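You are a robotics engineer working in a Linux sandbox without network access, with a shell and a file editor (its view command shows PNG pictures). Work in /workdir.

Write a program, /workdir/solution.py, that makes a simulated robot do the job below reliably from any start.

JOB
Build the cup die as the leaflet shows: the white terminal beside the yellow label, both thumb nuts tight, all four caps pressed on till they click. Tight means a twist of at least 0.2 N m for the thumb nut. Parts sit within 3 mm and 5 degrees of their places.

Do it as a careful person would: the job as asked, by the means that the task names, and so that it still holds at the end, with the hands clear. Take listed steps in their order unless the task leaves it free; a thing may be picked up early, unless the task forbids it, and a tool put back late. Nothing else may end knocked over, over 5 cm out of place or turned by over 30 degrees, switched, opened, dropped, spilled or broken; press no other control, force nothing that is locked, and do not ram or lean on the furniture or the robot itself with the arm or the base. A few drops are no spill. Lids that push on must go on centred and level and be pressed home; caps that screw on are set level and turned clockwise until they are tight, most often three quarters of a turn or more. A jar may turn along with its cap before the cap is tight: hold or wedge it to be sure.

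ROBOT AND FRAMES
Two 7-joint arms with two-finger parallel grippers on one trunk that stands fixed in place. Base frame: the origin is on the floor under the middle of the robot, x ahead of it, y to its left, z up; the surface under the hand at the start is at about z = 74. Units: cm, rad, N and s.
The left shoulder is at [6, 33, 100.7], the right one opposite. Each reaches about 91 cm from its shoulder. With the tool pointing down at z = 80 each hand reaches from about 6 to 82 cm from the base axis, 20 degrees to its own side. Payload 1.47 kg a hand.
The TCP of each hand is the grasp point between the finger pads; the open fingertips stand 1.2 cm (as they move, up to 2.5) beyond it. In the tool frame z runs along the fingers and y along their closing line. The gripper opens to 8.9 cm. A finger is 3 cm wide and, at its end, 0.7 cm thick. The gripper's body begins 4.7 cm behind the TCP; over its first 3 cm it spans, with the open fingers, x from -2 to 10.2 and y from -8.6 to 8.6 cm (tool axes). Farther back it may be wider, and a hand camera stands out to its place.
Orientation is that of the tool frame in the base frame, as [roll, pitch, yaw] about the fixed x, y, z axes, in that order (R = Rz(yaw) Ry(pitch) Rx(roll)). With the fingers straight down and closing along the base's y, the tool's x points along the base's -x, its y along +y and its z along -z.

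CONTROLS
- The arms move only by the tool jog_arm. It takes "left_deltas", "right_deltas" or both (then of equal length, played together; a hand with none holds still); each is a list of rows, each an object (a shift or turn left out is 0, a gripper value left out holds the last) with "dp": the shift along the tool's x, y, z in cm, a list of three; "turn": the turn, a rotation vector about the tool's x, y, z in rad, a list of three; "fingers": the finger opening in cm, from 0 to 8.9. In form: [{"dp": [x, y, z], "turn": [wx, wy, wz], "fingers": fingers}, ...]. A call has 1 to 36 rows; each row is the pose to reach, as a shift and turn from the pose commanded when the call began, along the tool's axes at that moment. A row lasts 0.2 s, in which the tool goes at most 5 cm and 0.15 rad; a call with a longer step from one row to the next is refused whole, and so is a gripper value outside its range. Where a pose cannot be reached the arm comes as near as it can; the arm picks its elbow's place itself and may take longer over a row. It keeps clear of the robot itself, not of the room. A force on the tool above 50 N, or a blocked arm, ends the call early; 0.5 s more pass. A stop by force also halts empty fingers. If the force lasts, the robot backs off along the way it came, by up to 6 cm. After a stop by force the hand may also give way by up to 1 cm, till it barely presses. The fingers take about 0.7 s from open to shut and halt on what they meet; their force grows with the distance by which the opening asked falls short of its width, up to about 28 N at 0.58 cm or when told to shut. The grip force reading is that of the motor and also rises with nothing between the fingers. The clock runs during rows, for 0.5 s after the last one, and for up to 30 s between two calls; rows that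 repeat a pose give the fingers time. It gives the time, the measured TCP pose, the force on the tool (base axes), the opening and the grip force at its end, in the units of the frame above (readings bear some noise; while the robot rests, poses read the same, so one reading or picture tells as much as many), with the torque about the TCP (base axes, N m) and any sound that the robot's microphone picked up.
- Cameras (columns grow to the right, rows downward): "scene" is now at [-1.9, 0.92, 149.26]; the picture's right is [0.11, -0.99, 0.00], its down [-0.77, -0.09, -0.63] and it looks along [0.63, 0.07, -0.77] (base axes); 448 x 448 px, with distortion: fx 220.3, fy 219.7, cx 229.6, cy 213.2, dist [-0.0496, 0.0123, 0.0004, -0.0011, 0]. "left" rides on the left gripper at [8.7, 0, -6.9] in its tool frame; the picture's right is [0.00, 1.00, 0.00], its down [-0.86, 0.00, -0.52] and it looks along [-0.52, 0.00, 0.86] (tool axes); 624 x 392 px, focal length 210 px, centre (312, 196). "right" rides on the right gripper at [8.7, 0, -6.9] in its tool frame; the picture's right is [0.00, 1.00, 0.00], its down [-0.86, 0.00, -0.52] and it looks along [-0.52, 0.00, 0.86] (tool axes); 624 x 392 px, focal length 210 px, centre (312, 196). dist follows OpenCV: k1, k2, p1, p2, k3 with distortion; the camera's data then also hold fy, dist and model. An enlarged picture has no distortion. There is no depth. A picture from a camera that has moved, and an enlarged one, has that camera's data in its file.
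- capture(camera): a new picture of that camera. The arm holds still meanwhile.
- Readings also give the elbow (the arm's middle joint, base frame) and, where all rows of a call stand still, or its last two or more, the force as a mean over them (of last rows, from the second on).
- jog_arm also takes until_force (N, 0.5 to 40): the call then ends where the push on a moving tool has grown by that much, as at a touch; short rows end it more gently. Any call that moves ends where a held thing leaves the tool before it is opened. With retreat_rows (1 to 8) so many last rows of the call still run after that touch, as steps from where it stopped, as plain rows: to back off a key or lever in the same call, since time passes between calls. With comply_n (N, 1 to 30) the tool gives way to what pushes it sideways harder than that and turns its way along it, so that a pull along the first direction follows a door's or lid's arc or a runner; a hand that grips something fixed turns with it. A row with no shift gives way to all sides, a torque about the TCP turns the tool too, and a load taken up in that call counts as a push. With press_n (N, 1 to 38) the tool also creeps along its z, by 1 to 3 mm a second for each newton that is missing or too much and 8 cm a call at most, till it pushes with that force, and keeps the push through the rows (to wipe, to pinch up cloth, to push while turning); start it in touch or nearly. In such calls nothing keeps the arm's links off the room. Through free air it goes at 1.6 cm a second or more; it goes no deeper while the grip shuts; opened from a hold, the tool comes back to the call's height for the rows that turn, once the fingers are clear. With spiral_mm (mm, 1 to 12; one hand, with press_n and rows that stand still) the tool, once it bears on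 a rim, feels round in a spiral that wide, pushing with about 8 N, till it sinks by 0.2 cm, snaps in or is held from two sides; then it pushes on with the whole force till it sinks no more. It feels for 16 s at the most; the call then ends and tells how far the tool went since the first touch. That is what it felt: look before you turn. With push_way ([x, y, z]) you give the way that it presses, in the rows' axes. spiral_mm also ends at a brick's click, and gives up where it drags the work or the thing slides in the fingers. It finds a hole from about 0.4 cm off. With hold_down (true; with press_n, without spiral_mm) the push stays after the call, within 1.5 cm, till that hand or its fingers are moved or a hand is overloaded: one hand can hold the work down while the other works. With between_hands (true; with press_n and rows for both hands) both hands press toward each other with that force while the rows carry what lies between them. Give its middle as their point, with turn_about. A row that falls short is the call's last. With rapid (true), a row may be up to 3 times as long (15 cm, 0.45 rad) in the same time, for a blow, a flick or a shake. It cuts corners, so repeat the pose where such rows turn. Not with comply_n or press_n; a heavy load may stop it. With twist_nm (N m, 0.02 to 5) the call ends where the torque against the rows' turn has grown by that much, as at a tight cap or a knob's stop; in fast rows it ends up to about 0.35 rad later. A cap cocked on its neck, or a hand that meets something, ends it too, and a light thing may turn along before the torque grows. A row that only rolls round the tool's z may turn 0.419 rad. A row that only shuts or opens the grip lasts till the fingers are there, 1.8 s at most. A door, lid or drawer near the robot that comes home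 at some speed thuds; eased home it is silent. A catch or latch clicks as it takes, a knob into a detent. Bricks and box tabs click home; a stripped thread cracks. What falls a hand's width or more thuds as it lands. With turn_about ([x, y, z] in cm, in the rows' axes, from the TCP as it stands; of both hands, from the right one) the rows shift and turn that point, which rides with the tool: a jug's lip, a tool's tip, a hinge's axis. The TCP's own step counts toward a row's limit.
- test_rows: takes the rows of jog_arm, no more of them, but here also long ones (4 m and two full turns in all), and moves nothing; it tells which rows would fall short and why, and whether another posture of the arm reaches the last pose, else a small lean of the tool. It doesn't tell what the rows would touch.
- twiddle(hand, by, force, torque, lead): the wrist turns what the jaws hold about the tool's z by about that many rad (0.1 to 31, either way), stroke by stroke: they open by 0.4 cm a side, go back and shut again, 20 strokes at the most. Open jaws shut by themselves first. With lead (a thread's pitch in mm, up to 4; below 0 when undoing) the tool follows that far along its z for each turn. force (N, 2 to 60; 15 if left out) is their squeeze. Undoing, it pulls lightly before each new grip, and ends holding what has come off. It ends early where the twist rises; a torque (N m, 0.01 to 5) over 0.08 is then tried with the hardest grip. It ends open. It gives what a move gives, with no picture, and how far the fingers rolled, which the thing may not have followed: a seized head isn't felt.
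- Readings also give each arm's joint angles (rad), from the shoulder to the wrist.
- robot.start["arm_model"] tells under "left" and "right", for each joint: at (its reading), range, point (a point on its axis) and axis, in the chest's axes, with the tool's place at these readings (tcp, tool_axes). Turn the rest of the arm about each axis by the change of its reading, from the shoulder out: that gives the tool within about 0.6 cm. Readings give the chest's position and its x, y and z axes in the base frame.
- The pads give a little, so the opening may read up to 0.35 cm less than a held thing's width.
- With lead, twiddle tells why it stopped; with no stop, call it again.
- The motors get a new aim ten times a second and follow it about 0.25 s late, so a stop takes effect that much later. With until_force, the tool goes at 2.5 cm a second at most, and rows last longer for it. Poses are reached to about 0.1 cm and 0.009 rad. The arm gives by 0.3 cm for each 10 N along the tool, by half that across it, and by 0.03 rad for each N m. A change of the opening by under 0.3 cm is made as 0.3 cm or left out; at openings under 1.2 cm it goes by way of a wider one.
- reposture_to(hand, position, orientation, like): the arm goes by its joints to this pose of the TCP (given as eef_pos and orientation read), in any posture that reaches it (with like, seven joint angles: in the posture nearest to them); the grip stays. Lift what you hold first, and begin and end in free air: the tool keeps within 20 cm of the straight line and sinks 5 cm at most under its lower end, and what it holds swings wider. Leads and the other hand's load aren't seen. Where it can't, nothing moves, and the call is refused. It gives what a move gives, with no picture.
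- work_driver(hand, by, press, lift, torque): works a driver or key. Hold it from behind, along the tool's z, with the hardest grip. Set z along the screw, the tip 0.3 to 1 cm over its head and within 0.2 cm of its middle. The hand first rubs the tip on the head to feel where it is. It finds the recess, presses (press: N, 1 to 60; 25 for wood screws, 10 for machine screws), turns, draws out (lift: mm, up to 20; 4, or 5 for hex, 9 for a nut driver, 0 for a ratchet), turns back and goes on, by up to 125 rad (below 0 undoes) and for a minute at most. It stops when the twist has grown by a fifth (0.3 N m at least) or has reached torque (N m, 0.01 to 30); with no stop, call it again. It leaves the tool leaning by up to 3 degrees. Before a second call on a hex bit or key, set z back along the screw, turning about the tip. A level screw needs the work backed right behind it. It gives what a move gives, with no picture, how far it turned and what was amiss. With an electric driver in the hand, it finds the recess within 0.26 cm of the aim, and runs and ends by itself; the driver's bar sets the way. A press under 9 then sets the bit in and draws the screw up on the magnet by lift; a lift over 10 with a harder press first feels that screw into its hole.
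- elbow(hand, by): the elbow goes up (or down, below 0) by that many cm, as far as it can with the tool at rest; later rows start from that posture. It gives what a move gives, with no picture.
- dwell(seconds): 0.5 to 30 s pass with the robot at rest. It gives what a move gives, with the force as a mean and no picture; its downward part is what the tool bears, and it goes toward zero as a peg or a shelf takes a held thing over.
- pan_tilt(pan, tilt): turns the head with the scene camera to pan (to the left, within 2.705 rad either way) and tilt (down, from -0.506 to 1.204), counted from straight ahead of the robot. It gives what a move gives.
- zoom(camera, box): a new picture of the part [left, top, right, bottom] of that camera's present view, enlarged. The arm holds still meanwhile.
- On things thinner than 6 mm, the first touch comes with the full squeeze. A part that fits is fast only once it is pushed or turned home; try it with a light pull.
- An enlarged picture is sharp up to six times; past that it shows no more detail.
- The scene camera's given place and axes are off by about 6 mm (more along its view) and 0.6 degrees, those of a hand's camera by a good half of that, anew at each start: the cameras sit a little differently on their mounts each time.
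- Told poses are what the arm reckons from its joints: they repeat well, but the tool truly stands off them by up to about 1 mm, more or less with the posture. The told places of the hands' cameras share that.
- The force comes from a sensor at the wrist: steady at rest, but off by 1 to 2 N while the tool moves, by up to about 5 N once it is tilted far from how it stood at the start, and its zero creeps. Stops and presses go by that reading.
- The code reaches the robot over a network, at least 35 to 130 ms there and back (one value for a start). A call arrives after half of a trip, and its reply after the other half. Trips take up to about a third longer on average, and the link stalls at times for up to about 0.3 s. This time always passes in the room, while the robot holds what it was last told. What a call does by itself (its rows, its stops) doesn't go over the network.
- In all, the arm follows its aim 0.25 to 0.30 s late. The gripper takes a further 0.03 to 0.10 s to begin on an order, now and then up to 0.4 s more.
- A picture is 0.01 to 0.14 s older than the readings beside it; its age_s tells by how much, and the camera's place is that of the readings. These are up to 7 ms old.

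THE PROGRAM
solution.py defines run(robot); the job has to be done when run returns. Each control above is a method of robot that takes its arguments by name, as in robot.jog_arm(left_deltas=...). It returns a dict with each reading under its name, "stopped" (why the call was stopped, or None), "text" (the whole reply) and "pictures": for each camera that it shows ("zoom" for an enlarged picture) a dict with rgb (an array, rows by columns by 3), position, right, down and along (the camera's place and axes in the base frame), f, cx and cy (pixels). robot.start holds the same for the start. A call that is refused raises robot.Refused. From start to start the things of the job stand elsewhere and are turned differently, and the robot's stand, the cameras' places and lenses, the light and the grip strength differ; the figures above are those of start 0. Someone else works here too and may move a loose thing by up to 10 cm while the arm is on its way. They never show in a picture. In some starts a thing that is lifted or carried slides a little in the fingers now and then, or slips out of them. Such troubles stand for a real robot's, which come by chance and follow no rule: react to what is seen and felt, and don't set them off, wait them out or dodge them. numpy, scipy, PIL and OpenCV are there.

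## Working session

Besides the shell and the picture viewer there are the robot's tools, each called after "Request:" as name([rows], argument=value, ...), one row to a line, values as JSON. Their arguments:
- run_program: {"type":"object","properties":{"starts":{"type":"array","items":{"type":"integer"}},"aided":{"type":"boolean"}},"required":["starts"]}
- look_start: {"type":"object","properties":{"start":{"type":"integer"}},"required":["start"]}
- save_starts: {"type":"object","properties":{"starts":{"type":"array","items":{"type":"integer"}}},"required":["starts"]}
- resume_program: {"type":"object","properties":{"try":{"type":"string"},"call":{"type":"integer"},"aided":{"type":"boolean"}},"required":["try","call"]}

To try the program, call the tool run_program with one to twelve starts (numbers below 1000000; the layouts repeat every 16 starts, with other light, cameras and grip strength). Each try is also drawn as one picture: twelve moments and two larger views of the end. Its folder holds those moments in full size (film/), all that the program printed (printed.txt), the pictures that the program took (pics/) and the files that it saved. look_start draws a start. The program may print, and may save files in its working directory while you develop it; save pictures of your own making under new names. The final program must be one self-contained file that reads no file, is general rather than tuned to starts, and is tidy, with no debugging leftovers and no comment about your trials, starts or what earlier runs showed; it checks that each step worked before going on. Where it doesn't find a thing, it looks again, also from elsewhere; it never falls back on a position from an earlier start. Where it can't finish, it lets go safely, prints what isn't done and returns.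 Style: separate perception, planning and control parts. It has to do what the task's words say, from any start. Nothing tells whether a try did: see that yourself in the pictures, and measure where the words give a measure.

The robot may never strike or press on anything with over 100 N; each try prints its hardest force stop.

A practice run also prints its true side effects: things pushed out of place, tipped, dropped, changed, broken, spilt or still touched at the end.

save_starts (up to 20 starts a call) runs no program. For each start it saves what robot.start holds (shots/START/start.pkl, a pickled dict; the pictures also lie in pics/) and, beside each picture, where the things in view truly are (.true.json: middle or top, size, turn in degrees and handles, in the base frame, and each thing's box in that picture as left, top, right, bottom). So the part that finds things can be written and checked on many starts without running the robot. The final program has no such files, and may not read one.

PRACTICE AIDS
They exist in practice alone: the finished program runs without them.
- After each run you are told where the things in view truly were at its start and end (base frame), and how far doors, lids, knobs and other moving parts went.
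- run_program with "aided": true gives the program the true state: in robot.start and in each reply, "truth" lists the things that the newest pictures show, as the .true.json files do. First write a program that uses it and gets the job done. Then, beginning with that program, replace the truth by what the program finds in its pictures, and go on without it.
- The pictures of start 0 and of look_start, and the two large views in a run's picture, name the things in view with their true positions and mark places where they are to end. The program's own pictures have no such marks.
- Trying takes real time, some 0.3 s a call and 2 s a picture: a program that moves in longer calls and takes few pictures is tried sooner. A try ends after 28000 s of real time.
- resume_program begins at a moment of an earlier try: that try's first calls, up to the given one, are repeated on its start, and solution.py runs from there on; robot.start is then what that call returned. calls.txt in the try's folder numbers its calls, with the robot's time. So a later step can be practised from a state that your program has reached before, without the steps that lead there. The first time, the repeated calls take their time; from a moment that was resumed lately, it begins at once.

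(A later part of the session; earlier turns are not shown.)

```bash
cd /workdir && cat src/a_geom.py src/b_shape.py src/c_parts.py
```

```text
"""Builds the cup die from its twenty loose parts, in the order of the leaflet.

Perception matches edge models of the parts to the hand cameras' pictures, planning picks
grasps and paths over a height map of what was seen, and control moves the hands by feel.
Lengths are in cm, angles in rad and forces in N. A pose is a 4 x 4 matrix.
"""

from dataclasses import dataclass, field, replace
from functools import cached_property, lru_cache

import cv2
import numpy as np
from scipy.optimize import linprog
from scipy.spatial.transform import Rotation

# ======================================================================================
# Geometry
# ======================================================================================

X, Y, Z = np.eye(3)
DEG = np.pi / 180


def pose(position=(0, 0, 0), turn=(0, 0, 0)):
    """Pose(s) from position(s) and rotation vector(s)."""
    position, turn = np.broadcast_arrays(np.asarray(position, float), np.asarray(turn, float))
    out = np.zeros(position.shape[:-1] + (4, 4))
    matrices = Rotation.from_rotvec(turn.reshape(-1, 3).copy()).as_matrix()
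    out[..., :3, :3] = matrices.reshape(position.shape + (3,))
    out[..., :3, 3] = position
    out[..., 3, 3] = 1
    return out


def pose_from_axes(position, axes):
    return pose(position, Rotation.from_matrix(np.transpose(axes)).as_rotvec())


def spin(axis, angle):
    return pose(turn=np.multiply.outer(angle, axis))


def inverse(frame):
    return np.linalg.inv(frame)


def rotate(frame, vectors):
    return np.asarray(vectors) @ np.swapaxes(frame[..., :3, :3], -1, -2)


def apply(frame, points):
    """Points (M x 3) of one or many frames, in the frames' parent."""
    return rotate(frame, points) + frame[..., None, :3, 3]


def place(frame, point):
    """One point of one or many frames, in the frames' parent."""
    return apply(frame, [point])[..., 0, :]


def origin(frame):
    return frame[..., :3, 3]


def raised(frame, height):
    return pose(np.multiply.outer(height, Z)) @ frame


def turn_of(frame):
    matrices = frame[..., :3, :3]
    return Rotation.from_matrix(matrices.reshape(-1, 3, 3)).as_rotvec().reshape(matrices.shape[:-1])


def norm(vectors):
    return np.linalg.norm(vectors, axis=-1)


def unit(vectors):
    return vectors / np.maximum(norm(vectors), 1e-9)[..., None]


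def wrap(angle):
    return (angle + np.pi) % (2 * np.pi) - np.pi


def grid(*axes):
    return np.stack(np.meshgrid(*axes, indexing="ij"), -1).reshape(-1, len(axes))


def around(count):
    return np.arange(count) * 2 * np.pi / count


def angle_between(one, other):
    return np.arctan2(norm(np.cross(one, other)), np.sum(one * other, -1))


def swing(start, end):
    """Rotation vector of the shortest turn that takes one direction to another."""
    return unit(np.cross(start, end)) * angle_between(start, end)[..., None]


def tool_pose(position, heading, tilt=0.0):
    """A hand pointing down, its camera looking toward `heading`; tilt > 0 raises the camera."""
    return pose(position) @ spin(Z, heading) @ spin(Y, np.pi + np.asarray(tilt))


def lean_and_heading(tool):
    """Splits a tool's orientation into a lean (rotation vector) from straight down and a heading."""
    lean = swing(-Z, tool[..., :3, 2])
    upright = pose(turn=-lean) @ tool
    return lean, np.arctan2(-upright[..., 0, 1], upright[..., 1, 1])


class Shape:
    """A rigid thing: edges that show in pictures, and solids that hide edges or stand in the way."""

    def __init__(self, pitch=0.2):
        self.pitch = pitch
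        self.points = np.zeros((0, 3))
        self.tangents = np.zeros((0, 3))
        self.depths = np.zeros(0)       # how far an edge lies down a bore
        self.boxes = []                 # (low corner, high corner)
        self.drums = []                 # (x, low z, its radius, high z, its radius)
        self.bores = []                 # (x, radius)

    def _add(self, points, tangents, depth=0.0):
        self.points = np.r_[self.points, points]
        self.tangents = np.r_[self.tangents, np.broadcast_to(tangents, points.shape)]
        self.depths = np.r_[self.depths, np.full(len(points), depth)]
        return self

    def _shares(self, length, least):
        count = max(least, int(length / self.pitch))
        return (np.arange(count) + 0.5) / count

    def line(self, start, end):
        way = np.subtract(end, start)
        return self._add(start + np.outer(self._shares(norm(way), 1), way), unit(way))

    def circle(self, radius, z, x=0.0, depth=0.0):
        angles = 2 * np.pi * self._shares(2 * np.pi * radius, 16)
        cos, sin, zero = np.cos(angles), np.sin(angles), 0 * angles
        return self._add(np.c_[x + radius * cos, radius * sin, z + zero], np.c_[-sin, cos, zero], depth)

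    def rectangle(self, low, high, z):
        corners = [(low[0], low[1], z), (high[0], low[1], z), (high[0], high[1], z), (low[0], high[1], z)]
        for i in range(4):
            self.line(corners[i - 1], corners[i])
        return self

    def box(self, one, other):
        low, high = np.minimum(one, other), np.maximum(one, other)
        self.boxes.append((low, high))
        for x, y in grid((low[0], high[0]), (low[1], high[1])):
            self.line((x, y, low[2]), (x, y, high[2]))
        return self.rectangle(low, high, low[2]).rectangle(low, high, high[2])

    def lathe(self, *profile, at=(0.0,)):
        """Turned bodies at these x, from (radius, z) pairs listed from the bottom up."""
        for x in at:
            for radius, z in profile:
                self.circle(radius, z, x)
            self.drums += [(x, z0, r0, z1, r1) for (r0, z0), (r1, z1) in zip(profile, profile[1:]) if z1 > z0]
        return self

    def bore(self, radius, top, chamfer=0.0, at=(0.0,), bottom=None):
        """Upright holes at these x that open at the height `top` (and `bottom`)."""
        for x in at:
            self.bores.append((x, radius + chamfer))
            self.circle(radius + chamfer, top, x)
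            if chamfer:
                self.circle(radius, top - chamfer, x, chamfer)
            if bottom is not None:
                self.circle(radius, bottom, x)
        return self

    def join(self, other, x, z):
        """Adds another shape at this x and height."""
        shift = np.array([x, 0, z])
        self.points = np.r_[self.points, other.points + shift]
        self.tangents = np.r_[self.tangents, other.tangents]
        self.depths = np.r_[self.depths, other.depths]
        self.boxes += [(low + shift, high + shift) for low, high in other.boxes]
        self.drums += [(at + x, z0 + z, r0, z1 + z, r1) for at, z0, r0, z1, r1 in other.drums]
        return self

    @cached_property
    def low(self):
        return self.points.min(0)

    @cached_property
    def high(self):
        return self.points.max(0)

    @cached_property
    def centre(self):
        return (self.low + self.high) / 2

    @cached_property
    def radius(self):
        return norm(self.points - self.centre).max()

    def radii(self, heights):
        """The radius of a turned body at these heights."""
        return np.max([np.interp(heights, (z0, z1), (r0, r1), 0, 0) for _, z0, r0, z1, r1 in self.drums], 0)

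    @cached_property
    def lying(self):
        """The angle from upright at which a turned body lies on its side."""
        angles = np.arange(78, 103) * DEG
        return angles[rotate(spin(Y, angles), self.points - self.centre)[..., 2].min(1).argmax()]

    @lru_cache(maxsize=256)
    def skin(self, pitch):
        """Points on all faces, at most `pitch` apart."""
        def span(start, end):
            return np.linspace(start, end, int(abs(end - start) / pitch) + 2)

        faces = []
        for low, high in self.boxes:
            faces += [grid(*[(low[i], high[i]) if i == axis else span(low[i], high[i]) for i in range(3)])
                      for axis in range(3)]
        for x, z0, r0, z1, r1 in self.drums:
            rims = [(np.interp(z, (z0, z1), (r0, r1)), z) for z in span(z0, z1)]
            rims += [(r, z0) for r in span(0, r0)] + [(r, z1) for r in span(0, r1)]
            for r, z in rims:
                angles = around(int(2 * np.pi * r / pitch) + 1)
                faces.append(np.c_[x + r * np.cos(angles), r * np.sin(angles), z + 0 * angles])
        return np.concatenate(faces)

    @cached_property
    def paint(self):
        """A few dozen points that show the body's colour from any side."""
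        points = self.skin(self.radius / 15)
        for x, radius in self.bores:
            points = points[norm(points[:, :2] - (x, 0)) > radius + 0.1]
        points = points[np.random.default_rng(0).permutation(len(points))[:40]]
        return self.centre + 0.9 * (points - self.centre)

    def outline(self, eyes, stride=1):
        """Edge points, their tangents and whether they show, for N eye places in the shape's frame."""
        points = [np.broadcast_to(self.points[::stride], (len(eyes),) + self.points[::stride].shape)]
        tangents = [np.broadcast_to(self.tangents[::stride], points[0].shape)]
        valid = [np.ones(points[0].shape[:2], bool)]
        for x, z0, r0, z1, r1 in self.drums:
            shares = self._shares((z1 - z0) / stride, int(z1 - z0 > 0.3))[None, :, None]
            offset = eyes[:, :2] - (x, 0)
            cosine = (r0 + (r1 - r0) * (eyes[:, 2] - z0) / (z1 - z0)) / np.maximum(norm(offset), 1e-6)
            for side in (-1, 1):
                angle = np.arctan2(offset[:, 1], offset[:, 0]) + side * np.arccos(np.clip(cosine, -1, 1))
                outward = np.c_[np.cos(angle), np.sin(angle), 0 * angle][:, None]
                way = (r1 - r0) * outward + (z1 - z0) * Z
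                points.append((x, 0, z0) + r0 * outward + shares * way)
                tangents.append(np.broadcast_to(unit(way), points[-1].shape))
                valid.append(np.broadcast_to(np.abs(cosine[:, None]) < 1, points[-1].shape[:2]))
        points, tangents, valid = (np.concatenate(item, 1) for item in (points, tangents, valid))
        mouths = points.copy()
        mouths[:, :len(self.depths[::stride]), 2] += self.depths[::stride]
        return points, tangents, valid & ~self.hides(mouths, eyes[:, None])

    def hides(self, points, eye, margin=-0.008):
        """Whether a solid, grown by `margin`, lies between each point and the eye."""
        ray = eye - points
        (px, py, pz), (rx, ry, rz) = np.moveaxis(points, -1, 0), np.moveaxis(np.where(ray == 0, 1e-9, ray), -1, 0)

        def through(start, way, low, high, enter=0.0, leave=1.0):
            one, other = (low - margin - start) / way, (high + margin - start) / way
            return np.maximum(enter, np.minimum(one, other)), np.minimum(leave, np.maximum(one, other))

        hidden = np.zeros(px.shape, bool)
        for low, high in self.boxes:
            span = through(px, rx, low[0], high[0], *through(py, ry, low[1], high[1]))
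            hidden |= np.less(*through(pz, rz, low[2], high[2], *span))
        for x, z0, r0, z1, r1 in self.drums:
            enter, leave = through(pz, rz, z0, z1)
            slope = (r1 - r0) / (z1 - z0)
            radius, growth = r0 + margin + slope * (pz - z0), slope * rz
            a = rx ** 2 + ry ** 2 - growth ** 2
            b = (px - x) * rx + py * ry - radius * growth
            c = (px - x) ** 2 + py ** 2 - radius ** 2
            closest = np.clip(-b / np.maximum(a, 1e-6), enter, leave)
            inside = [(a * t + 2 * b) * t + c < 0 for t in (enter, leave, closest)]
            hidden |= (enter < leave) & (inside[0] | inside[1] | inside[2])
        return hidden


# ======================================================================================
# The things of the job. Each stands on its own z = 0 (the die base: its top face), and its
# x runs along the die, so that the yellow label and the white terminal lie toward -y.
# ======================================================================================

STUDS, NESTS, BUSHES = (-7.9, 7.9), (-2.9, 2.9), (-12.4, 12.4)
THREAD, PITCH = 0.75, 0.125     # how far a nut is screwed on, and how far in one turn
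HOME = 0.28                     # how far above its place a part may seem to be


@dataclass(eq=False)
class Kind:
    name: str
    shape: Shape
    colour: str
    width: float = 0.0              # between the fingers
    levels: tuple = ()              # heights on the part at which the fingertips may end
    round: bool = False
    reversible: bool = False        # it may lie end for end
    two_faced: bool = False         # it may lie upside down
    upright: float = 0.8            # cosine of the most that the hand may lean when it puts the part in
    mark: tuple = None              # (colour, points) of a patch that tells its ends apart


@dataclass(eq=False)
class Thing:
    kind: Kind
    pose: np.ndarray
    loose: bool = False
    stray: bool = False             # found away from its place, so that it may be the wrong way up

    @property
    def centre(self):
        return place(self.pose, self.kind.shape.centre)

    def flipped(self):
        return replace(self, pose=self.pose @ pose(2 * self.kind.shape.centre[2] * Z, np.pi * Y))

    def face_up(self):
        """Of two faces that are alike, takes the upper one as the top."""
        if self.kind.two_faced and self.pose[2, 2] < 0:
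            self.pose = self.flipped().pose


def symmetries(kind):
    """Turns of a thing after which it is as good as before."""
    return spin(Z, around(24 if kind.round else 2 if kind.reversible else 1))


def plate(length, width, thickness, *holes):
    shape = Shape(0.3).box((-length / 2, -width / 2, 0), (length / 2, width / 2, thickness))
    for radius, places in holes:
        shape.bore(radius, thickness, at=places, bottom=0)
    return shape


def turned(*profile):
    return Shape(0.15).lathe(*profile)


def patch(low, high, z):
    return grid(np.linspace(low[0], high[0], 6), np.linspace(low[1], high[1], 2), [z])


TRAY = Kind("tray", plate(80, 32, 1.2), "wood")
LEAFLET = Kind("leaflet", plate(42, 29.7, 0.1), "white")
HOLDER = Kind("pillar holder", turned((1.7, 0), (1.7, 3)).bore(0.97, 3), "wood", round=True)
BASE = Kind("die base",
            Shape(0.25).box((-14.93, -4.39, -1.6), (14.93, 4.39, 0)).rectangle((-8.5, -4.27), (0.5, -2.96), 0)
            .lathe((0.4, 0), (0.4, 5.65), (0.3, 5.75), at=STUDS)
            .lathe((1.6, 0), (1.6, 3), at=BUSHES).bore(0.83, 3, 0.15, at=BUSHES),
            "steel", mark=("yellow", patch((-8, -4), (0, -3.2), 0)))
INSULATOR = Kind("insulating plate", plate(18.8, 5.18, 0.8, (0.46, STUDS)),
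                 "brown", 5.18, (0.2, 0.4), reversible=True, two_faced=True)
HEATER = Kind("heater plate",
              plate(18.8, 5.18, 1.2, (0.46, STUDS), (0.95, NESTS)).box((4.2, -3.8, 0.2), (6.6, -2.6, 1.06)),
              "black", 5.18, (0.25, 0.6), mark=("white", patch((4.5, -3.5), (6.3, -2.9), 1.06)))
CAVITY = Kind("cavity block", plate(18.8, 5.18, 2.2, (0.46, STUDS)).bore(2.12, 2.2, at=NESTS),
              "steel", 5.18, (0.5, 1.0), reversible=True)
PUNCH_PLATE = Kind("punch plate", plate(29, 4.2, 1.2, (0.84, BUSHES), (0.48, NESTS)),
                   "teal", 4.2, (0.25, 0.65), reversible=True, two_faced=True)
PLUG = Kind("ejector plug", turned((0.8, 0), (0.9, 0.1), (0.9, 1.85), (0.75, 2)),
            "brass", 1.8, (1.35, 0.8), round=True)
NUT = Kind("thumb nut", turned((1, 0), (1, 0.5), (1.31, 0.5), (1.29, 1.6)).bore(0.42, 1.6, 0.07, bottom=0),
           "brass", 2.65, (0.55,), round=True, upright=0.999, mark=("dark", patch((-0.1, -0.1), (0.1, 0.1), 1.55)))
PUNCH = Kind("cup punch",
             turned((1.27, 0), (2, 1.35), (1.65, 1.35), (1.65, 4.65), (1.5, 4.8), (0.4, 4.8), (0.4, 6.8), (0.22, 7.1)),
             "steel", 3.3, (2.6, 3.2), round=True)
RING = Kind("draw ring", turned((2.5, 0), (2.5, 0.95), (2.45, 1)).bore(1.72, 1, 0.06, bottom=0),
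            "brass", 5.0, (0.25, 0.55), round=True, two_faced=True)
PILLAR = Kind("guide pillar", turned((0.7, 0), (0.8, 0.1), (0.8, 10.7), (0.5, 11)),
              "steel", 1.6, (7.5, 6.0), round=True)
SPRING = Kind("rubber spring", turned((1.6, 0), (1.6, 4.6)).bore(0.87, 4.6, bottom=0),
              "red", 3.2, (2.0, 3.0, 1.0), round=True, two_faced=True)
PILLAR_CAP = Kind("pillar cap", turned((1.25, 0), (1.25, 1.2), (1.25, 1.42), (1.05, 1.62)).circle(0.84, 0),
                  "yellow", 2.5, (0.4, 0.9), round=True, mark=("yellow", patch((-0.1, -0.1), (0.1, 0.1), 1.62)))
PUNCH_CAP = Kind("punch cap", turned((0.9, 0), (0.9, 1), (0.9, 1.42), (0.7, 1.62)).circle(0.44, 0),
                 "black", 1.8, (0.4, 0.9), round=True)

STOCK = {PUNCH_PLATE: 1, HEATER: 1, INSULATOR: 1, CAVITY: 1, SPRING: 2, RING: 2, PUNCH: 2, PILLAR: 2,
         NUT: 2, PILLAR_CAP: 2, PLUG: 2, PUNCH_CAP: 2}


@dataclass(eq=False)
class Step:
    """One part of the leaflet: its place on the base, and what guides it in from which height."""
    kind: Kind
    x: float
    z: float
    guide: Kind
    entry: float
    fit: str = "sliding"    # or "tight", "screwed" or "snapped"
    part: Thing = None      # once it is on the die
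    clicked: bool = False
    done: bool = False

    @property
    def name(self):
        return self.kind.name if not self.x else f"{'left' if self.x < 0 else 'right'} {self.kind.name}"

    @property
    def depth(self):
        return self.entry - self.z

    @property
    def rest(self):
        """How far from home the part comes to rest before it is screwed or pressed."""
        return {"screwed": THREAD, "snapped": 0.15}.get(self.fit, 0.0)

    @property
    def slack(self):
        """How far from home it may be when the fingers let go of it."""
        return self.depth - 0.35 if self.fit == "tight" else self.rest + HOME


def leaflet():
    table = [(INSULATOR, [0], 0.0, BASE, 5.75),
             (HEATER, [0], 0.8, BASE, 5.75),
             (PLUG, NESTS, 0.8, HEATER, 2.0, "tight"),
             (CAVITY, [0], 2.0, BASE, 5.75),
             (NUT, STUDS, 4.2, BASE, 5.75, "screwed"),
             (PUNCH, NESTS, 2.82, CAVITY, 4.2),
             (RING, NESTS, 4.2, PUNCH, 7.62),
             (PILLAR, BUSHES, 0.0, BASE, 3.0),
             (SPRING, BUSHES, 3.0, PILLAR, 11.0),
             (PUNCH_PLATE, [0], 7.6, BASE, 11.0),
             (PILLAR_CAP, BUSHES, 9.8, PILLAR, 11.0, "snapped"),
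             (PUNCH_CAP, NESTS, 8.9, PUNCH, 9.92, "snapped")]
    return [Step(kind, x, *rest) for kind, places, *rest in table for x in places]


CAMERA_MOUNT = pose_from_axes((8.7, 0, -6.95), [(0, 1, 0), (-0.856, 0, -0.517), (-0.517, 0, 0.856)])


def fingertip(width):
    """How far the fingertips stand beyond the TCP at this opening."""
    return np.sqrt(5.5 ** 2 - (width / 2 - 0.9) ** 2) - 3


@lru_cache(maxsize=128)
def gripper(width, whole=False):
    """What the hand's camera sees of the gripper, or the whole hand up to the wrist; in the tool's frame."""
    shape, half, tip = Shape(9), width / 2, fingertip(width)
    for side in (-1, 1):
        shape.box((-1.5, side * half, tip - 1.1), (1.5, side * (half + 0.7), tip))
        shape.box((-1.5, side * half, tip - 4.1), (1.5, side * (half + 1.35), tip - 1.1))
        shape.box((-1.5, side * half, -7), (1.5, side * (half + 1.8), tip - 3.9))
        shape.box((-1.5, side * half, -8), (1.5, side * (5.5 + 0.75 * half), -4.2))
    shape.box((-2.2, -5.2, -8), (2.9, 5.2, -4.7))
    if whole:
        shape.box((-6, -5.2, -12), (3.8, 5.2, -8)).box((3.8, -2.2, -12), (10.7, 2.2, -6.2))
        shape.lathe((5.5, -30), (5, -12))
    return Kind("gripper", shape, "black")
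```

```bash
cd /workdir && cat src/d_view.py
```

```text
# ======================================================================================
# Perception
# ======================================================================================

DIRECTIONS = 8

# Lowest and highest redness, yellowness and brightness; see View.shades.
COLOURS = {name: np.array(limits) for name, limits in {
    "wood": [(0.12, 0.25, -9), (0.45, 0.85, 9)],
    "brown": [(0.28, 0.0, -9), (0.8, 0.3, 9)],
    "red": [(0.75, -0.3, -9), (9, 0.6, 9)],
    "teal": [(-9, -0.4, -9), (-0.18, 0.1, 9)],
    "brass": [(0.05, 0.85, -9), (0.55, 9, 9)],
    "yellow": [(0.05, 0.7, -9), (0.45, 9, 9)],
    "steel": [(-0.15, -0.1, -9), (0.2, 0.35, 9)],
    "black": [(-0.2, -0.25, -9), (0.2, 0.25, -0.3)],
    "white": [(-0.12, -0.1, 0.15), (0.15, 0.3, 9)],
    "dark": [(-9, -9, -9), (9, 9, -0.25)],
}.items()}


@dataclass(eq=False)
class Lens:
    """How a hand's camera truly sits on its mount, and its colour cast."""
    error: np.ndarray = field(default_factory=pose)
    grey: np.ndarray = field(default_factory=lambda: np.ones(3))


class View:
    """One picture with its camera, the fingers that stand in it, and its edges and colours."""

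    def __init__(self, picture, lens, width):
        self.lens = lens
        self.told = pose_from_axes(picture["position"], [picture[axis] for axis in ("right", "down", "along")])
        self.tool = self.told @ inverse(CAMERA_MOUNT)
        self.fingers = Thing(gripper(round(width, 1)), self.tool)
        self.focal = picture["f"]
        self.middle = np.array([picture["cx"], picture["cy"]]) - 0.5
        self.rgb = cv2.GaussianBlur(np.asarray(picture["rgb"], np.float32), (0, 0), 0.9)
        self.size = np.array(self.rgb.shape[1::-1])
        self.tones = 16 * np.sqrt(self.rgb + 10)

    @property
    def frame(self):
        return self.told @ self.lens.error

    def project(self, points):
        """Pixels of points, and how many pixels a centimetre spans there."""
        local = (points - origin(self.frame)) @ self.frame[:3, :3]
        scale = self.focal / np.maximum(local[..., 2], 0.1)
        return local[..., :2] * scale[..., None] + self.middle, scale

    def ground(self, height, stride):
        """For every few pixels, row by row, the point at which the ray comes down to this height."""
        pixels = grid(*(np.arange(0, size, stride) for size in self.size[::-1]))[:, ::-1]
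        rays = rotate(self.frame, np.c_[(pixels - self.middle) / self.focal, np.ones(len(pixels))])
        return origin(self.frame) + rays * (height - origin(self.frame)[2]) / np.minimum(rays[:, 2:], -0.01)

    def holds(self, pixels, border=3):
        return ((pixels > border) & (pixels < self.size - 1 - border)).all(-1)

    def clear(self, points, screens):
        """Whether neither the fingers nor any of the screening things hides each point."""
        eye, free = origin(self.frame), np.ones(len(points), bool)
        for thing in (self.fingers, *screens):
            near = norm(np.cross(unit(points - eye), thing.centre - eye)) < thing.kind.shape.radius
            if near.any():
                local = inverse(thing.pose)
                margin = 0.1 if thing is self.fingers else -0.04
                free[near] &= ~thing.kind.shape.hides(apply(local, points[near]), place(local, eye), margin)
        return free

    def lookup(self, pixels):
        column, row = np.moveaxis(np.clip(pixels + 0.5, 0, self.size - 1).astype(int), -1, 0)
        return row, column

    @cached_property
    def slopes(self):
        """The steepest of the three colours' slopes along the columns and rows, and the level of the grain."""
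        both = np.stack([cv2.Sobel(self.tones, cv2.CV_32F, *order, scale=1 / 8) for order in ((1, 0), (0, 1))], -1)
        steepest = np.take_along_axis(both, norm(both).argmax(-1)[..., None, None], 2)[:, :, 0]
        return steepest, max(0.35, float(np.median(norm(steepest))))

    @cached_property
    def edge_gaps(self):
        """For each edge direction, the distance in pixels to the nearest edge that runs that way."""
        slopes, grain = self.slopes
        across, down = (np.ascontiguousarray(100 * slopes[..., i]).astype(np.int16) for i in range(2))
        edges = cv2.Canny(across, down, 250 * grain, 450 * grain, L2gradient=True) > 0
        direction = np.arctan2(slopes[..., 0], -slopes[..., 1])
        others = [~edges | (np.abs(wrap(2 * direction - double)) > 46 * DEG) for double in around(DIRECTIONS)]
        return np.array([cv2.distanceTransform(mask.astype(np.uint8), cv2.DIST_L2, 3) for mask in others], np.float16)

    def edge_gap(self, points, tangents):
        """Distance in cm from points to the picture's edges that run along their tangents."""
        pixels, scale = self.project(points)
        way = self.project(points + 0.01 * tangents)[0] - pixels
        direction = np.round(np.arctan2(way[..., 1], way[..., 0]) * DIRECTIONS / np.pi).astype(int) % DIRECTIONS
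        return np.maximum(self.edge_gaps[(direction, *self.lookup(pixels))] - 0.5, 0) / scale

    def edge_offsets(self, pixels, normals, window):
        """How far along each normal the likeliest edge lies, in pixels, and whether there is one."""
        steps = np.arange(-int(window) - 2, int(window) + 3)
        line = pixels[:, None] + steps[:, None] * normals[:, None]
        along = normals[:, None, ::-1] * (1, -1)
        profile = np.mean([cv2.remap(self.tones, (line + side * along).astype(np.float32), None, cv2.INTER_LINEAR,
                                     borderMode=cv2.BORDER_REPLICATE) for side in (-1.5, 0, 1.5)], 0)
        slope = norm(profile[:, 2:] - profile[:, :-2]) / (2 * self.slopes[1])
        before, peak, after, steps = slope[:, :-2], slope[:, 1:-1], slope[:, 2:], steps[2:-2]
        merit = np.where((peak >= before) & (peak > after) & (peak > 3), np.minimum(peak, 15), 0)
        merit = merit * np.exp(-0.5 * (steps / (0.6 * window)) ** 2)
        best = np.arange(len(merit)), merit.argmax(1)
        between = 0.5 * (before - after)[best] / np.minimum((before - 2 * peak + after)[best], -1e-6)
        return steps[best[1]] + between, merit[best] > 0

    @cached_property
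    def shades(self):
        """Per pixel: redness, yellowness and brightness, on log scales."""
        red, green, blue = np.moveaxis(np.log((self.rgb + 3) / self.lens.grey), -1, 0)
        brightness = np.maximum(red, green)
        return np.stack([red - green, green - blue, brightness - np.median(brightness)], -1)

    def tint(self, points, colour):
        """From 0 to 1, how well the picture's colour at each point agrees with a named colour."""
        low, high = COLOURS[colour]
        pixels = self.lookup(self.project(points)[0])
        shades = self.shades[pixels]
        beyond = np.maximum(np.maximum(low - shades, shades - high), 0) / (0.08, 0.12, 0.2)
        glare = colour in ("brass", "steel") and self.rgb[pixels].max(-1, initial=0) > 235
        return np.maximum(np.exp(-np.sum(beyond ** 2, -1)), glare)


def edge_equations(view, shape, frame, screens, window):
    """Matches a posed shape's outline to the picture. Gives the points, the ways in which a shift of
    theirs would show, the shifts that the picture asks for (cm), and the weights of these."""
    points, tangents, shown = (item[0] for item in shape.outline(place(inverse(frame), origin(view.frame))[None]))
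    points, tangents = apply(frame, points[shown]), rotate(frame, tangents[shown])
    shown = view.holds(view.project(points)[0]) & view.clear(points, screens)
    points, tangents = points[shown], tangents[shown]
    if not len(points):
        return points, points, np.zeros(0), np.zeros(0)
    pixels, scale = view.project(points)
    ways = unit(np.cross(tangents, points - origin(view.frame)))
    along = unit(view.project(points + 0.01 * tangents)[0] - pixels)
    normals = along[:, ::-1] * (1, -1)
    gains = np.sum((view.project(points + 0.01 * ways)[0] - pixels) * normals, 1) / 0.01
    window = np.clip(window * np.median(scale), 1.6, 40)
    offsets, found = view.edge_offsets(pixels, normals, window)
    noise = np.hypot(0.3 * window / scale, 0.01)
    weights = found / (1 + (offsets / (0.4 * window)) ** 2) ** 2 / noise ** 2 * min(1, 60 / len(points))
    return points, ways, offsets / gains, weights


def moved(frame, pivot, change):
    """A frame after a shift and a turn about `pivot`, given as six numbers in the base's axes."""
    return pose(pivot + change[..., :3], change[..., 3:]) @ pose(-pivot) @ frame


def fit(thing, views, spread, screens=(), axes=np.eye(3), start=None):
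    """The pose at which a thing's outline lies on the pictures' edges. `spread` tells how far it may be
    from where it is thought to be: three shifts and three turns, along `axes`."""
    basis = np.kron(np.eye(2), axes)
    prior = basis @ np.diag(1 / np.square(spread)) @ basis.T
    frame = thing.pose if start is None else start
    for width in (0.15, 0.15, 0.1, 0.07, 0.05, 0.03, 0.03):
        centre = place(frame, thing.kind.shape.centre)
        normal, right = prior.copy(), -prior @ np.r_[centre - thing.centre, turn_of(frame @ inverse(thing.pose))]
        for view in views:
            points, ways, shifts, weights = edge_equations(view, thing.kind.shape, frame, screens, width)
            rows = np.c_[ways, np.cross(points - centre, ways)]
            normal += rows.T @ (weights[:, None] * rows)
            right += rows.T @ (weights * shifts)
        frame = moved(frame, centre, np.linalg.solve(normal, right))
    if thing.kind.round:
        frame = pose(origin(frame), swing(thing.pose[:3, 2], frame[:3, 2])) @ pose(turn=turn_of(thing.pose))
    return frame


def edge_share(shape, frames, views, tolerance, screens=(), stride=1):
    """For each pose, the share of the shape's visible outline that lies on edges of the pictures."""
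    hits, seen, whole = np.zeros(len(frames)), np.zeros(len(frames)), np.ones(len(frames))
    for view in views:
        pixels, scale = view.project(place(frames, shape.centre))
        near = view.holds(pixels, -shape.radius * scale[:, None]) & (scale < view.focal)
        if not near.any():
            continue
        points, tangents, shown = shape.outline(place(inverse(frames[near]), origin(view.frame)), stride)
        points, tangents = apply(frames[near], points), rotate(frames[near], tangents)
        whole[near] = shown.sum(1)
        shown &= view.holds(view.project(points)[0])
        shown[shown] = view.clear(points[shown], screens)
        hits[near] += np.sum(shown * np.exp(-(view.edge_gap(points, tangents) / tolerance) ** 2), 1)
        seen[near] += shown.sum(1)
    return hits / np.maximum(seen, 0.3 * whole)


def average_over(views, points, measure, least=0.3):
    """Mean of a measure over each row of points and the views that hold them, counted as `least` views or more."""
    total, count = np.zeros(len(points)), np.zeros(len(points))
    for view in views:
        inside = view.holds(view.project(points)[0])
        rows = inside.any(1)
        total[rows] += np.sum(measure(view, rows) * inside[rows], 1)
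        count += inside.sum(1)
    return total / np.maximum(count, least * points.shape[1])


def colour_share(colour, patch_points, frames, views):
    points = apply(frames, patch_points)
    return average_over(views, points, lambda view, rows: view.tint(points[rows], colour))


def locate(thing, views, spread, screens=(), axes=np.eye(3)):
    """Looks for a thing within about `spread` of its pose. Gives the pose and how much of the outline agrees."""
    shape, spread, basis = thing.kind.shape, np.asarray(spread), np.kron(np.eye(2), axes)
    random, levers = np.random.default_rng(0), np.repeat([1, shape.radius], 3)
    middle, scatter, stride = np.zeros(6), spread, max(1, len(shape.points) // 100)
    for _ in range(5):
        changes = np.r_[[middle], middle + scatter * random.normal(size=(160, 6))]
        tolerance = np.clip(0.5 * np.max(scatter * levers), 0.05, 0.6)
        merit = edge_share(shape, moved(thing.pose, thing.centre, changes @ basis.T), views, tolerance, screens, stride)
        best = changes[np.argsort(0.004 * norm(changes / spread) ** 2 - merit)[:12]]
        middle, scatter = best[:4].mean(0), 0.7 * best.std(0) + 0.15 * scatter
    frame = fit(thing, views, spread, screens, axes, moved(thing.pose, thing.centre, basis @ middle))
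    return frame, edge_share(shape, frame[None], views, 0.07, screens)[0]


def calibrate(lens, base, views, spread):
    """Finds how a camera sits on its mount, and the die base's pose, from views of the base all round.
    Gives the share of the base's outline that then agrees with the views."""
    matches = []
    for view in views:
        frame, share = locate(base, [view], spread * np.array([1, 1, 1, 0.01, 0.01, 0.03]))
        points, ways, shifts, weights = edge_equations(view, base.kind.shape, frame, (), 0.05)
        rays = unit(points + shifts[:, None] * ways - origin(view.frame))
        planes = unit(ways - rays * np.sum(ways * rays, 1)[:, None]) @ view.frame[:3, :3]
        matches.append((view, apply(inverse(frame), points), planes, weights * share ** 4))
    prior = np.array([3, 3, 3, 0.002, 0.002, 0.1, 0.4, 0.4, 0.7, 0.005, 0.005, 0.005]) ** -2
    for outlier in np.geomspace(2, 0.1, 8):
        normal = np.diag(prior)
        right = -prior * np.r_[0, 0, 0, swing(Z, base.pose[:3, 2]), origin(lens.error), turn_of(lens.error)]
        for view, model, planes, weights in matches:
            points, ways = apply(base.pose, model), rotate(view.frame, planes)
            seen = apply(inverse(view.frame), points)
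            shifts = -np.sum(seen * planes, 1)
            weights = 0.1 * weights / (1 + (shifts / outlier) ** 2)
            rows = np.c_[ways, np.cross(points - base.centre, ways), -planes, -np.cross(seen, planes)]
            normal += rows.T @ (weights[:, None] * rows)
            right += rows.T @ (weights * shifts)
        change = np.linalg.solve(normal, right)
        base.pose = moved(base.pose, base.centre, change[:6])
        lens.error = lens.error @ pose(change[6:9], change[9:])
    return edge_share(base.kind.shape, base.pose[None], views, 0.1)[0]


def looks_right(kind, frames, views):
    """From 0 to 1, how well the colours at each pose agree with this kind of thing."""
    merit = colour_share(kind.colour, kind.shape.paint, frames, views)
    return merit * (0.3 + 0.7 * colour_share(*kind.mark, frames, views)) if kind.mark else merit


def attitudes(kind, tumbled):
    """Poses in which a kind of thing can rest on z = 0, its middle over the origin."""
    if not kind.round:
        turns = spin(Z, around(72)[:36 if kind.reversible else 72])
    elif not tumbled:
        turns = pose()[None]
    else:
        lying = spin(Z, around(24)[:12 if kind.two_faced else 24]) @ spin(Y, kind.shape.lying)
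        turns = np.r_[[pose()], lying] if kind.two_faced else np.r_[[pose(), spin(Y, np.pi)], lying]
    turns = turns @ pose(-kind.shape.centre)
    return raised(turns, -apply(turns, kind.shape.points)[..., 2].min(1))


def suggest(kind, view, spots, turns):
    """Poses over the given spots at which one picture shows roughly this thing's colour and top edges."""
    spots = spots[view.holds(view.project(spots + kind.shape.centre[2] * Z)[0])]
    frames, merits = [np.zeros((0, 4, 4))], [np.zeros(0)]
    for turn in turns:
        hopeful = spots[view.tint(spots[:, None] + apply(turn, kind.shape.paint[:8]), kind.colour).mean(1) > 0.45]
        points, tangents, shown = (item[0] for item in kind.shape.outline(place(inverse(turn), 35 * Z)[None]))
        some = np.random.default_rng(0).permutation(np.flatnonzero(shown))[:20]
        gaps = view.edge_gap(hopeful[:, None] + apply(turn, points[some]), rotate(turn, tangents[some]))
        merit = np.exp(-(gaps / (0.25 if kind.round else 0.6)) ** 2).mean(1)
        best = np.argsort(-merit)[:60]
        frames.append(pose(hopeful[best]) @ turn)
        merits.append(merit[best])
    return np.concatenate(frames)[np.argsort(-np.concatenate(merits))[:60]]


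def rummage(kind, clues, spots, screens):
    """Poses in any attitude, around the given spots, that explain the clues (a map for each view) and the edges.
    Random guesses are bettered step by step, while the poorest of them drop out."""
    shape, views, random = kind.shape, list(clues), np.random.default_rng(0)
    half, stride = (shape.high - shape.low) / 2, max(1, len(shape.points) // 70)
    levers = np.hypot(np.roll(half, 1), np.roll(half, 2))
    flips = pose(turn=np.pi * np.r_[np.zeros((24, 3)), np.eye(3)])

    def clue(points):
        return average_over(views, points, lambda view, rows: clues[view][view.lookup(view.project(points[rows])[0])],
                            len(views) - 1)

    def merit(frames, tolerance):
        colour = clue(apply(frames, shape.paint))
        return colour * edge_share(shape, frames, views, tolerance, screens, stride) if tolerance else colour

    spots = spots[np.argsort(-clue(spots[:, None]))[:int(100 * shape.radius)]]
    frames = pose(random.choice(spots, 20000), Rotation.random(20000, random).as_rotvec())
    frames = frames @ pose(-shape.centre - half * random.uniform(-0.6, 0.6, (20000, 3)))
    frames = frames[np.argsort(-merit(frames, 0))]
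    for count, scatter, tolerance in ((300, 0.5, 0), (200, 0.3, 0), (100, 0.3, 0.3), (50, 0.2, 0.25), (25, 0.15, 0.2),
                                      (12, 0.1, 0.15), (8, 0.05, 0.1)):
        tolerance *= np.sqrt(shape.radius)
        sizes = scatter * random.uniform(0.2, 1.5, (count, len(flips), 1)) * np.r_[np.sqrt(half * half.mean()), half.mean() / levers]
        changes = sizes * random.normal(size=sizes.shape) * (np.arange(len(flips)) > 0)[:, None]
        guesses = frames[:count, None] @ pose(shape.centre + changes[..., :3], changes[..., 3:]) @ flips @ pose(-shape.centre)
        merits = merit(guesses.reshape(-1, 4, 4), tolerance).reshape(count, -1)
        frames = guesses[np.arange(count), merits.argmax(1)][np.argsort(-merits.max(1))]
    return np.array([locate(Thing(kind, frame), views, 0.25 * np.r_[1, 1, 1, np.full(3, 1.5 / shape.radius)], screens)[0]
                     for frame in frames[:4]])


# How far a held thing may be off along the tool's axes: just after it was taken, and after a slide.
UNMOVED = np.array([0.1, 0.05, 0.002, 0.002, 0.002, 0.003])
SLID = np.array([0.5, 0.05, 0.4, 0.005, 0.1, 0.005])


def play(kind):
    """How far a roughly known, resting thing may be off: three shifts and three turns."""
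    return np.array([0.3, 0.3, 0.08, 0.01, 0.01, 0.12] if kind.round else [0.5, 0.5, 0.12, 0.02, 0.02, 0.03])
```

```bash
cd /workdir && cat src/e_world.py
```

```text
class Relief:
    """Heights of the table and of the given things on it, seen from above."""

    CELL, CORNER, CELLS = 0.25, np.array([0, -90]), np.array([480, 720])

    def __init__(self, table, things):
        self.heights = np.full(self.CELLS, table, np.float32)
        for thing in things:
            points = apply(thing.pose, thing.kind.shape.skin(self.CELL))
            np.maximum.at(self.heights, self.cells(points), points[:, 2].astype(np.float32))
        self.grown = {}

    def cells(self, points):
        index = np.clip(((points[..., :2] - self.CORNER) / self.CELL).astype(int), 0, self.CELLS - 1)
        return index[..., 0], index[..., 1]

    def under(self, points, margin=0.25):
        """The greatest height within `margin` of each point."""
        if margin not in self.grown:
            size = 2 * round(margin / self.CELL) + 1
            self.grown[margin] = cv2.dilate(self.heights, cv2.getStructuringElement(cv2.MORPH_ELLIPSE, (size, size)))
        return self.grown[margin][self.cells(points)]


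class World:
    """What is known of the table and the things on it."""

    AREA = np.array([(24, -60), (90, 60)])
    NEAR = 18       # how far around a place a lost thing is looked for at first
    SURE = 0.42     # the merit from which a match counts

    def __init__(self):
        self.table = 74.0
        self.things = []
        self.base = None
        self.misses = []    # tool poses at which a grasp has failed

    def others(self, *without):
        return [thing for thing in self.things if thing not in without]

    def screens(self, *without):
        return [thing for thing in self.others(*without) if thing.kind is not TRAY]

    def relief(self, *without):
        return Relief(self.table, self.others(*without))

    def loose(self, kind):
        return [thing for thing in self.things if thing.kind is kind and thing.loose]

    def built(self):
        """The base and the parts that are in their places on it."""
        return [self.base] + [thing for thing in self.things if thing.kind.levels and not thing.loose]

    def sight_die(self, views, reach=0.2, without=None):
        """Corrects the place of the die, which may slide on the tray as a whole; gives whether it was seen."""
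        parts, shape, old = [thing for thing in self.built() if thing is not without], Shape(), self.base.pose
        for part in parts:
            shape.join(part.kind.shape, *origin(inverse(old) @ part.pose)[::2])
        die, screens = Thing(Kind("die", shape, "steel"), old), self.screens(*parts)
        if reach > 1:
            shifts = np.arange(-reach, reach, 0.8)
            frames = moved(old, origin(old), grid(shifts, shifts, [0], [0], [0], np.arange(-0.5, 0.51, 0.1)))
            merits = [edge_share(shape, some, views, 0.4, stride=len(shape.points) // 80)
                      for some in np.array_split(frames, 40)]
            die.pose, reach = frames[np.concatenate(merits).argmax()], 0.5
        frame, share = locate(die, views, reach * np.array([1, 1, 0.015, 0.0025, 0.0025, 0.05]), screens)
        if share > self.SURE:
            change = np.r_[origin(frame) - origin(old), turn_of(frame @ inverse(old))] * (1, 1, 0, 0, 0, 1)
            for thing in self.built():
                thing.pose = moved(thing.pose, origin(old), change)
        return share > self.SURE

    def spots(self, step, middle=None):
        """Free places at which a thing may rest; those around a point include the top of the die."""
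        low, high = self.AREA if middle is None else np.clip(middle[:2] + [[-self.NEAR], [self.NEAR]], *self.AREA)
        spots = grid(np.arange(low[0], high[0], step), np.arange(low[1], high[1], step), [0.0])
        ground = [thing for thing in self.things if thing.kind is TRAY or (middle is not None and not thing.loose)]
        spots[:, 2] = Relief(self.table, ground).under(spots, 0)
        return spots[self.relief().under(spots, 0) < spots[:, 2] + 0.3]

    def airspace(self, middle):
        """Points in the free space around a place, as high as a fallen thing may reach."""
        points = np.random.default_rng(0).uniform((-self.NEAR, -self.NEAR, 0), (self.NEAR, self.NEAR, 14), (250000, 3))
        points += (*middle[:2], self.table)
        return points[points[:, 2] > self.relief().under(points, 0)]

    def settled(self, thing):
        """The pose in which a thing comes to rest where it is. A plate may lean on an edge."""
        shape, axis, relief = thing.kind.shape, thing.pose[:3, 2], self.relief(thing)
        if thing.kind.round:
            angle = np.arccos(np.sign(axis[2])) if abs(axis[2]) > 0.7 else shape.lying
            level = np.cos(angle) * Z + np.sin(angle) * unit(axis * (1, 1, 0))
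            points = apply(thing.pose, shape.points)
            flat = moved(thing.pose, points[points[:, 2].argmin()], np.r_[0, 0, 0, swing(axis, level)])
            return raised(flat, relief.under(thing.centre, 0) - apply(flat, shape.points)[:, 2].min())
        flat = pose(turn=swing(axis, Z)) @ thing.pose
        low, high = shape.boxes[0]
        sole = rotate(flat, grid(*(np.arange(low[i] + 0.1, high[i], 0.25) for i in range(2)), [0]))
        middle = place(thing.pose, high[2] * Z)
        heights = relief.under(middle + sole, 0)
        height, *slope = linprog([1, 0, 0], -np.c_[np.ones(len(sole)), sole[:, :2]], -heights, bounds=(None, None)).x
        leaning = pose(turn=swing(Z, unit(Z - (*slope, 0)))) @ pose(turn=turn_of(flat))
        return pose((*(middle - high[2] * leaning[:3, 2])[:2], height)) @ leaning

    def refine(self, thing, views):
        """Corrects the pose of a resting thing; gives the merit of the match."""
        kind, screens = thing.kind, self.screens(thing)
        thing.pose, share = locate(thing, views, play(kind), screens)
        if kind.levels and not (kind is PILLAR and thing.pose[2, 2] > 0.7):
            rest = replace(thing, pose=self.settled(thing))
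            if norm(rest.centre - thing.centre) < 1:
                frame = fit(rest, views, play(kind) * (1, 1, 0.05, 0.3, 0.3, 1), screens)
                other = edge_share(kind.shape, frame[None], views, 0.07, screens)[0]
                if other > share - 0.15:
                    thing.pose, share = frame, max(share, other)
        return share * looks_right(kind, thing.pose[None], views)[0]

    def flip(self, thing, view, merit):
        """Turns a stray round part end for end if that agrees better with a close view; gives whether it did."""
        other = thing.flipped()
        if thing.kind.round and not thing.kind.two_faced and thing.stray:
            self.things.remove(thing)
            if self.refine(other, [view]) > merit + 0.03:
                thing.pose = other.pose
            self.things.append(thing)
        thing.stray = False
        return thing.pose is other.pose

    def taken(self, thing):
        """Whether the place of a thing is that of a like one, or lies for the most part within others."""
        points = apply(thing.pose, thing.kind.shape.paint)
        buried = thing.loose and np.mean(self.relief().under(points, 0) > points[:, 2] + 0.4) > 0.6
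        return buried or any(other.kind is thing.kind and norm(other.centre - thing.centre) < 0.8 * max(thing.kind.width, 2)
                             for other in self.others(thing))

    def best_match(self, kind, frames, views):
        """Refines the likeliest of the given poses; gives the thing if one of them is a match."""
        stride, tolerance = max(1, len(kind.shape.points) // 60), 0.25 if kind.round else 0.5
        merits = looks_right(kind, frames, views) * edge_share(kind.shape, frames, views, tolerance, self.screens(), stride)
        best, best_merit = None, self.SURE
        for _ in range(6):
            if merits.max(initial=0) < 0.8 * best_merit:
                break
            thing = Thing(kind, frames[merits.argmax()], loose=bool(kind.levels))
            alike = norm(turn_of(frames @ inverse(thing.pose))) < 0.3
            merits[alike & (norm(origin(frames) - origin(thing.pose)) < 1)] = 0
            merit = self.refine(thing, views)
            if merit > best_merit and not self.taken(thing):
                best, best_merit = thing, merit
        return best

    def clues(self, kind, view):
        """Per pixel, how much it speaks for a lost thing: it has its colour, best where nothing known has that."""
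        points = view.ground(self.table, 2)
        expected = view.tint(points, "steel")
        for thing in sorted(self.things, key=lambda thing: thing.centre[2]):
            covered = ~view.clear(points, [thing])
            expected[covered] = view.tint(points[covered], thing.kind.colour)
        clues = view.tint(points, kind.colour) * (1 - 0.6 * expected) * view.clear(points, ())
        return np.kron(clues.reshape((view.size[::-1] + 1) // 2), np.ones((2, 2)))

    def search(self, kind, views, middle=None, tumbled=False):
        """Looks for one more thing of a kind, all over the table or around a point that all the views hold,
        and takes note of it if it is there."""
        thing = self.search_holders(views, middle) if kind is PILLAR else None
        if thing is None and (tumbled or kind is not PILLAR):
            spots = self.spots(0.4 if kind.round else 0.7, middle)
            if kind is BASE:
                spots += TRAY.shape.high[2] * Z
            frames = [suggest(kind, view, spots, attitudes(kind, tumbled)) for view in views]
            if middle is not None and tumbled:
                clues = {view: self.clues(kind, view) for view in views}
                frames.append(rummage(kind, clues, self.airspace(middle), self.screens()))
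            thing = self.best_match(kind, np.concatenate(frames), views)
        if thing:
            thing.face_up()
            self.things.append(thing)
        return thing

    def search_holders(self, views, middle):
        """A pillar that stands in a holder and isn't known yet."""
        if sum(thing.kind is HOLDER for thing in self.things) < len(BUSHES):
            self.search(HOLDER, views, middle)
        for holder in self.things:
            pillar = Thing(PILLAR, holder.pose, loose=True)
            if holder.kind is HOLDER and not self.taken(pillar):
                pillar.pose, share = locate(pillar, views, (0.1, 0.1, 0.1, 0.015, 0.015, 0.01), self.screens())
                if share > self.SURE:
                    return pillar
        return None

    def review(self, views):
        """Checks the known things that the views should show, and forgets those that have gone."""
        def in_sight(thing):
            top = place(thing.pose, thing.kind.shape.high[2] * Z)[None]
            return any(view.holds(view.project(top)[0], 30) & view.clear(top, self.screens(thing)) for view in views)

        if any(view.holds(view.project(self.base.centre)[0]) for view in views) and not self.sight_die(views):
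            self.sight_die(views, 12)
        for thing in [thing for thing in self.things if (thing.loose or thing.kind is HOLDER) and in_sight(thing)]:
            if self.refine(thing, views) < 0.7 * self.SURE:
                self.things.remove(thing)

    def restock(self, views, middle=None):
        """Looks for the parts that aren't accounted for, lying in any way; gives whether all of them are now."""
        for kind in self.missing():
            thing = self.search(kind, views, middle, tumbled=True)
            if thing:
                thing.stray = True
        return not self.missing()

    def missing(self):
        return [kind for kind, count in STOCK.items() for _ in range(count - sum(thing.kind is kind for thing in self.things))]

    def search_furniture(self, views):
        """Finds the tray under the base and the leaflet behind it; both stand square to the base."""
        self.table = origin(self.base.pose)[2] + BASE.shape.low[2] - TRAY.shape.high[2]
        ground = pose((*origin(self.base.pose)[:2], self.table), turn_of(self.base.pose)[2] * Z)
        easel = raised(spin(X, 60 * DEG) @ pose(-LEAFLET.shape.low[1] * Y), 0.4)
        for kind, stance, depths in ((TRAY, pose(), (-12, 12)), (LEAFLET, easel, (10, 45))):
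            frames = ground @ pose(grid(np.arange(-20, 21), np.arange(*depths, 0.7), [0])) @ stance
            thing = self.best_match(kind, frames, views)
            if thing is None:
                return False
            if kind is TRAY:
                thing.pose = pose((*origin(thing.pose)[:2], self.table), turn_of(thing.pose)[2] * Z)
            self.things.append(thing)
        return True

    def seat(self, step):
        return self.base.pose @ pose((step.x, 0, step.z))

    def seated(self, step):
        """A part that is taken for loose, but sits in this step's place; or None."""
        for thing in self.loose(step.kind):
            frames = inverse(self.seat(step)) @ thing.pose @ symmetries(step.kind)
            if norm(origin(frames[0])[:2]) < 0.4 and frames[0, 2, 3] < step.slack and norm(turn_of(frames)).min() < 0.2:
                return thing
        return None

    def sight_seat(self, step, view):
        """The seat of a step's part, in line with the thing that guides it in."""
        seat, lean = self.seat(step), 0.012 if step.guide.round else 0.0005
        guide = min((thing for thing in self.built() if thing.kind is step.guide),
                    key=lambda thing: norm(origin(thing.pose) - origin(seat)))
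        frame, share = locate(guide, [view], (0.1, 0.1, 0.003, lean, lean, 0.004), self.screens(guide))
        return frame @ inverse(guide.pose) @ seat if share > self.SURE else seat

    def sight_part(self, step, view):
        """The pose of a step's part on the die, anywhere between its way in and its seat; None if it isn't there."""
        kind, screens, lean = step.kind, self.screens(step.part), 0.01 if step.kind.round else 0.02
        gaps = np.arange(0, step.depth + 0.3, 0.15)
        frames = raised(self.seat(step), gaps)
        merits = edge_share(kind.shape, frames, [view], 0.15, screens) - 0.1 * (gaps > step.slack)
        frame, share = locate(Thing(kind, frames[merits.argmax()]), [view], (0.06, 0.06, 0.2, lean, lean, 0.01), screens)
        return frame if share > 0.55 else None

    def sight_held(self, thing, view, guess):
        """The pose in the tool's frame at which a held thing seems to be, or None."""
        seen, screens, axes = Thing(thing.kind, view.tool @ guess), self.screens(thing), view.tool[:3, :3]
        frame, share = locate(seen, [view], SLID / 5, screens, axes)
        if share < 0.8:
            frame, share = max((frame, share), locate(seen, [view], SLID, screens, axes), key=lambda found: found[1])
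        return inverse(view.tool) @ fit(seen, [view], SLID, screens, axes, frame) if share > self.SURE else None
```

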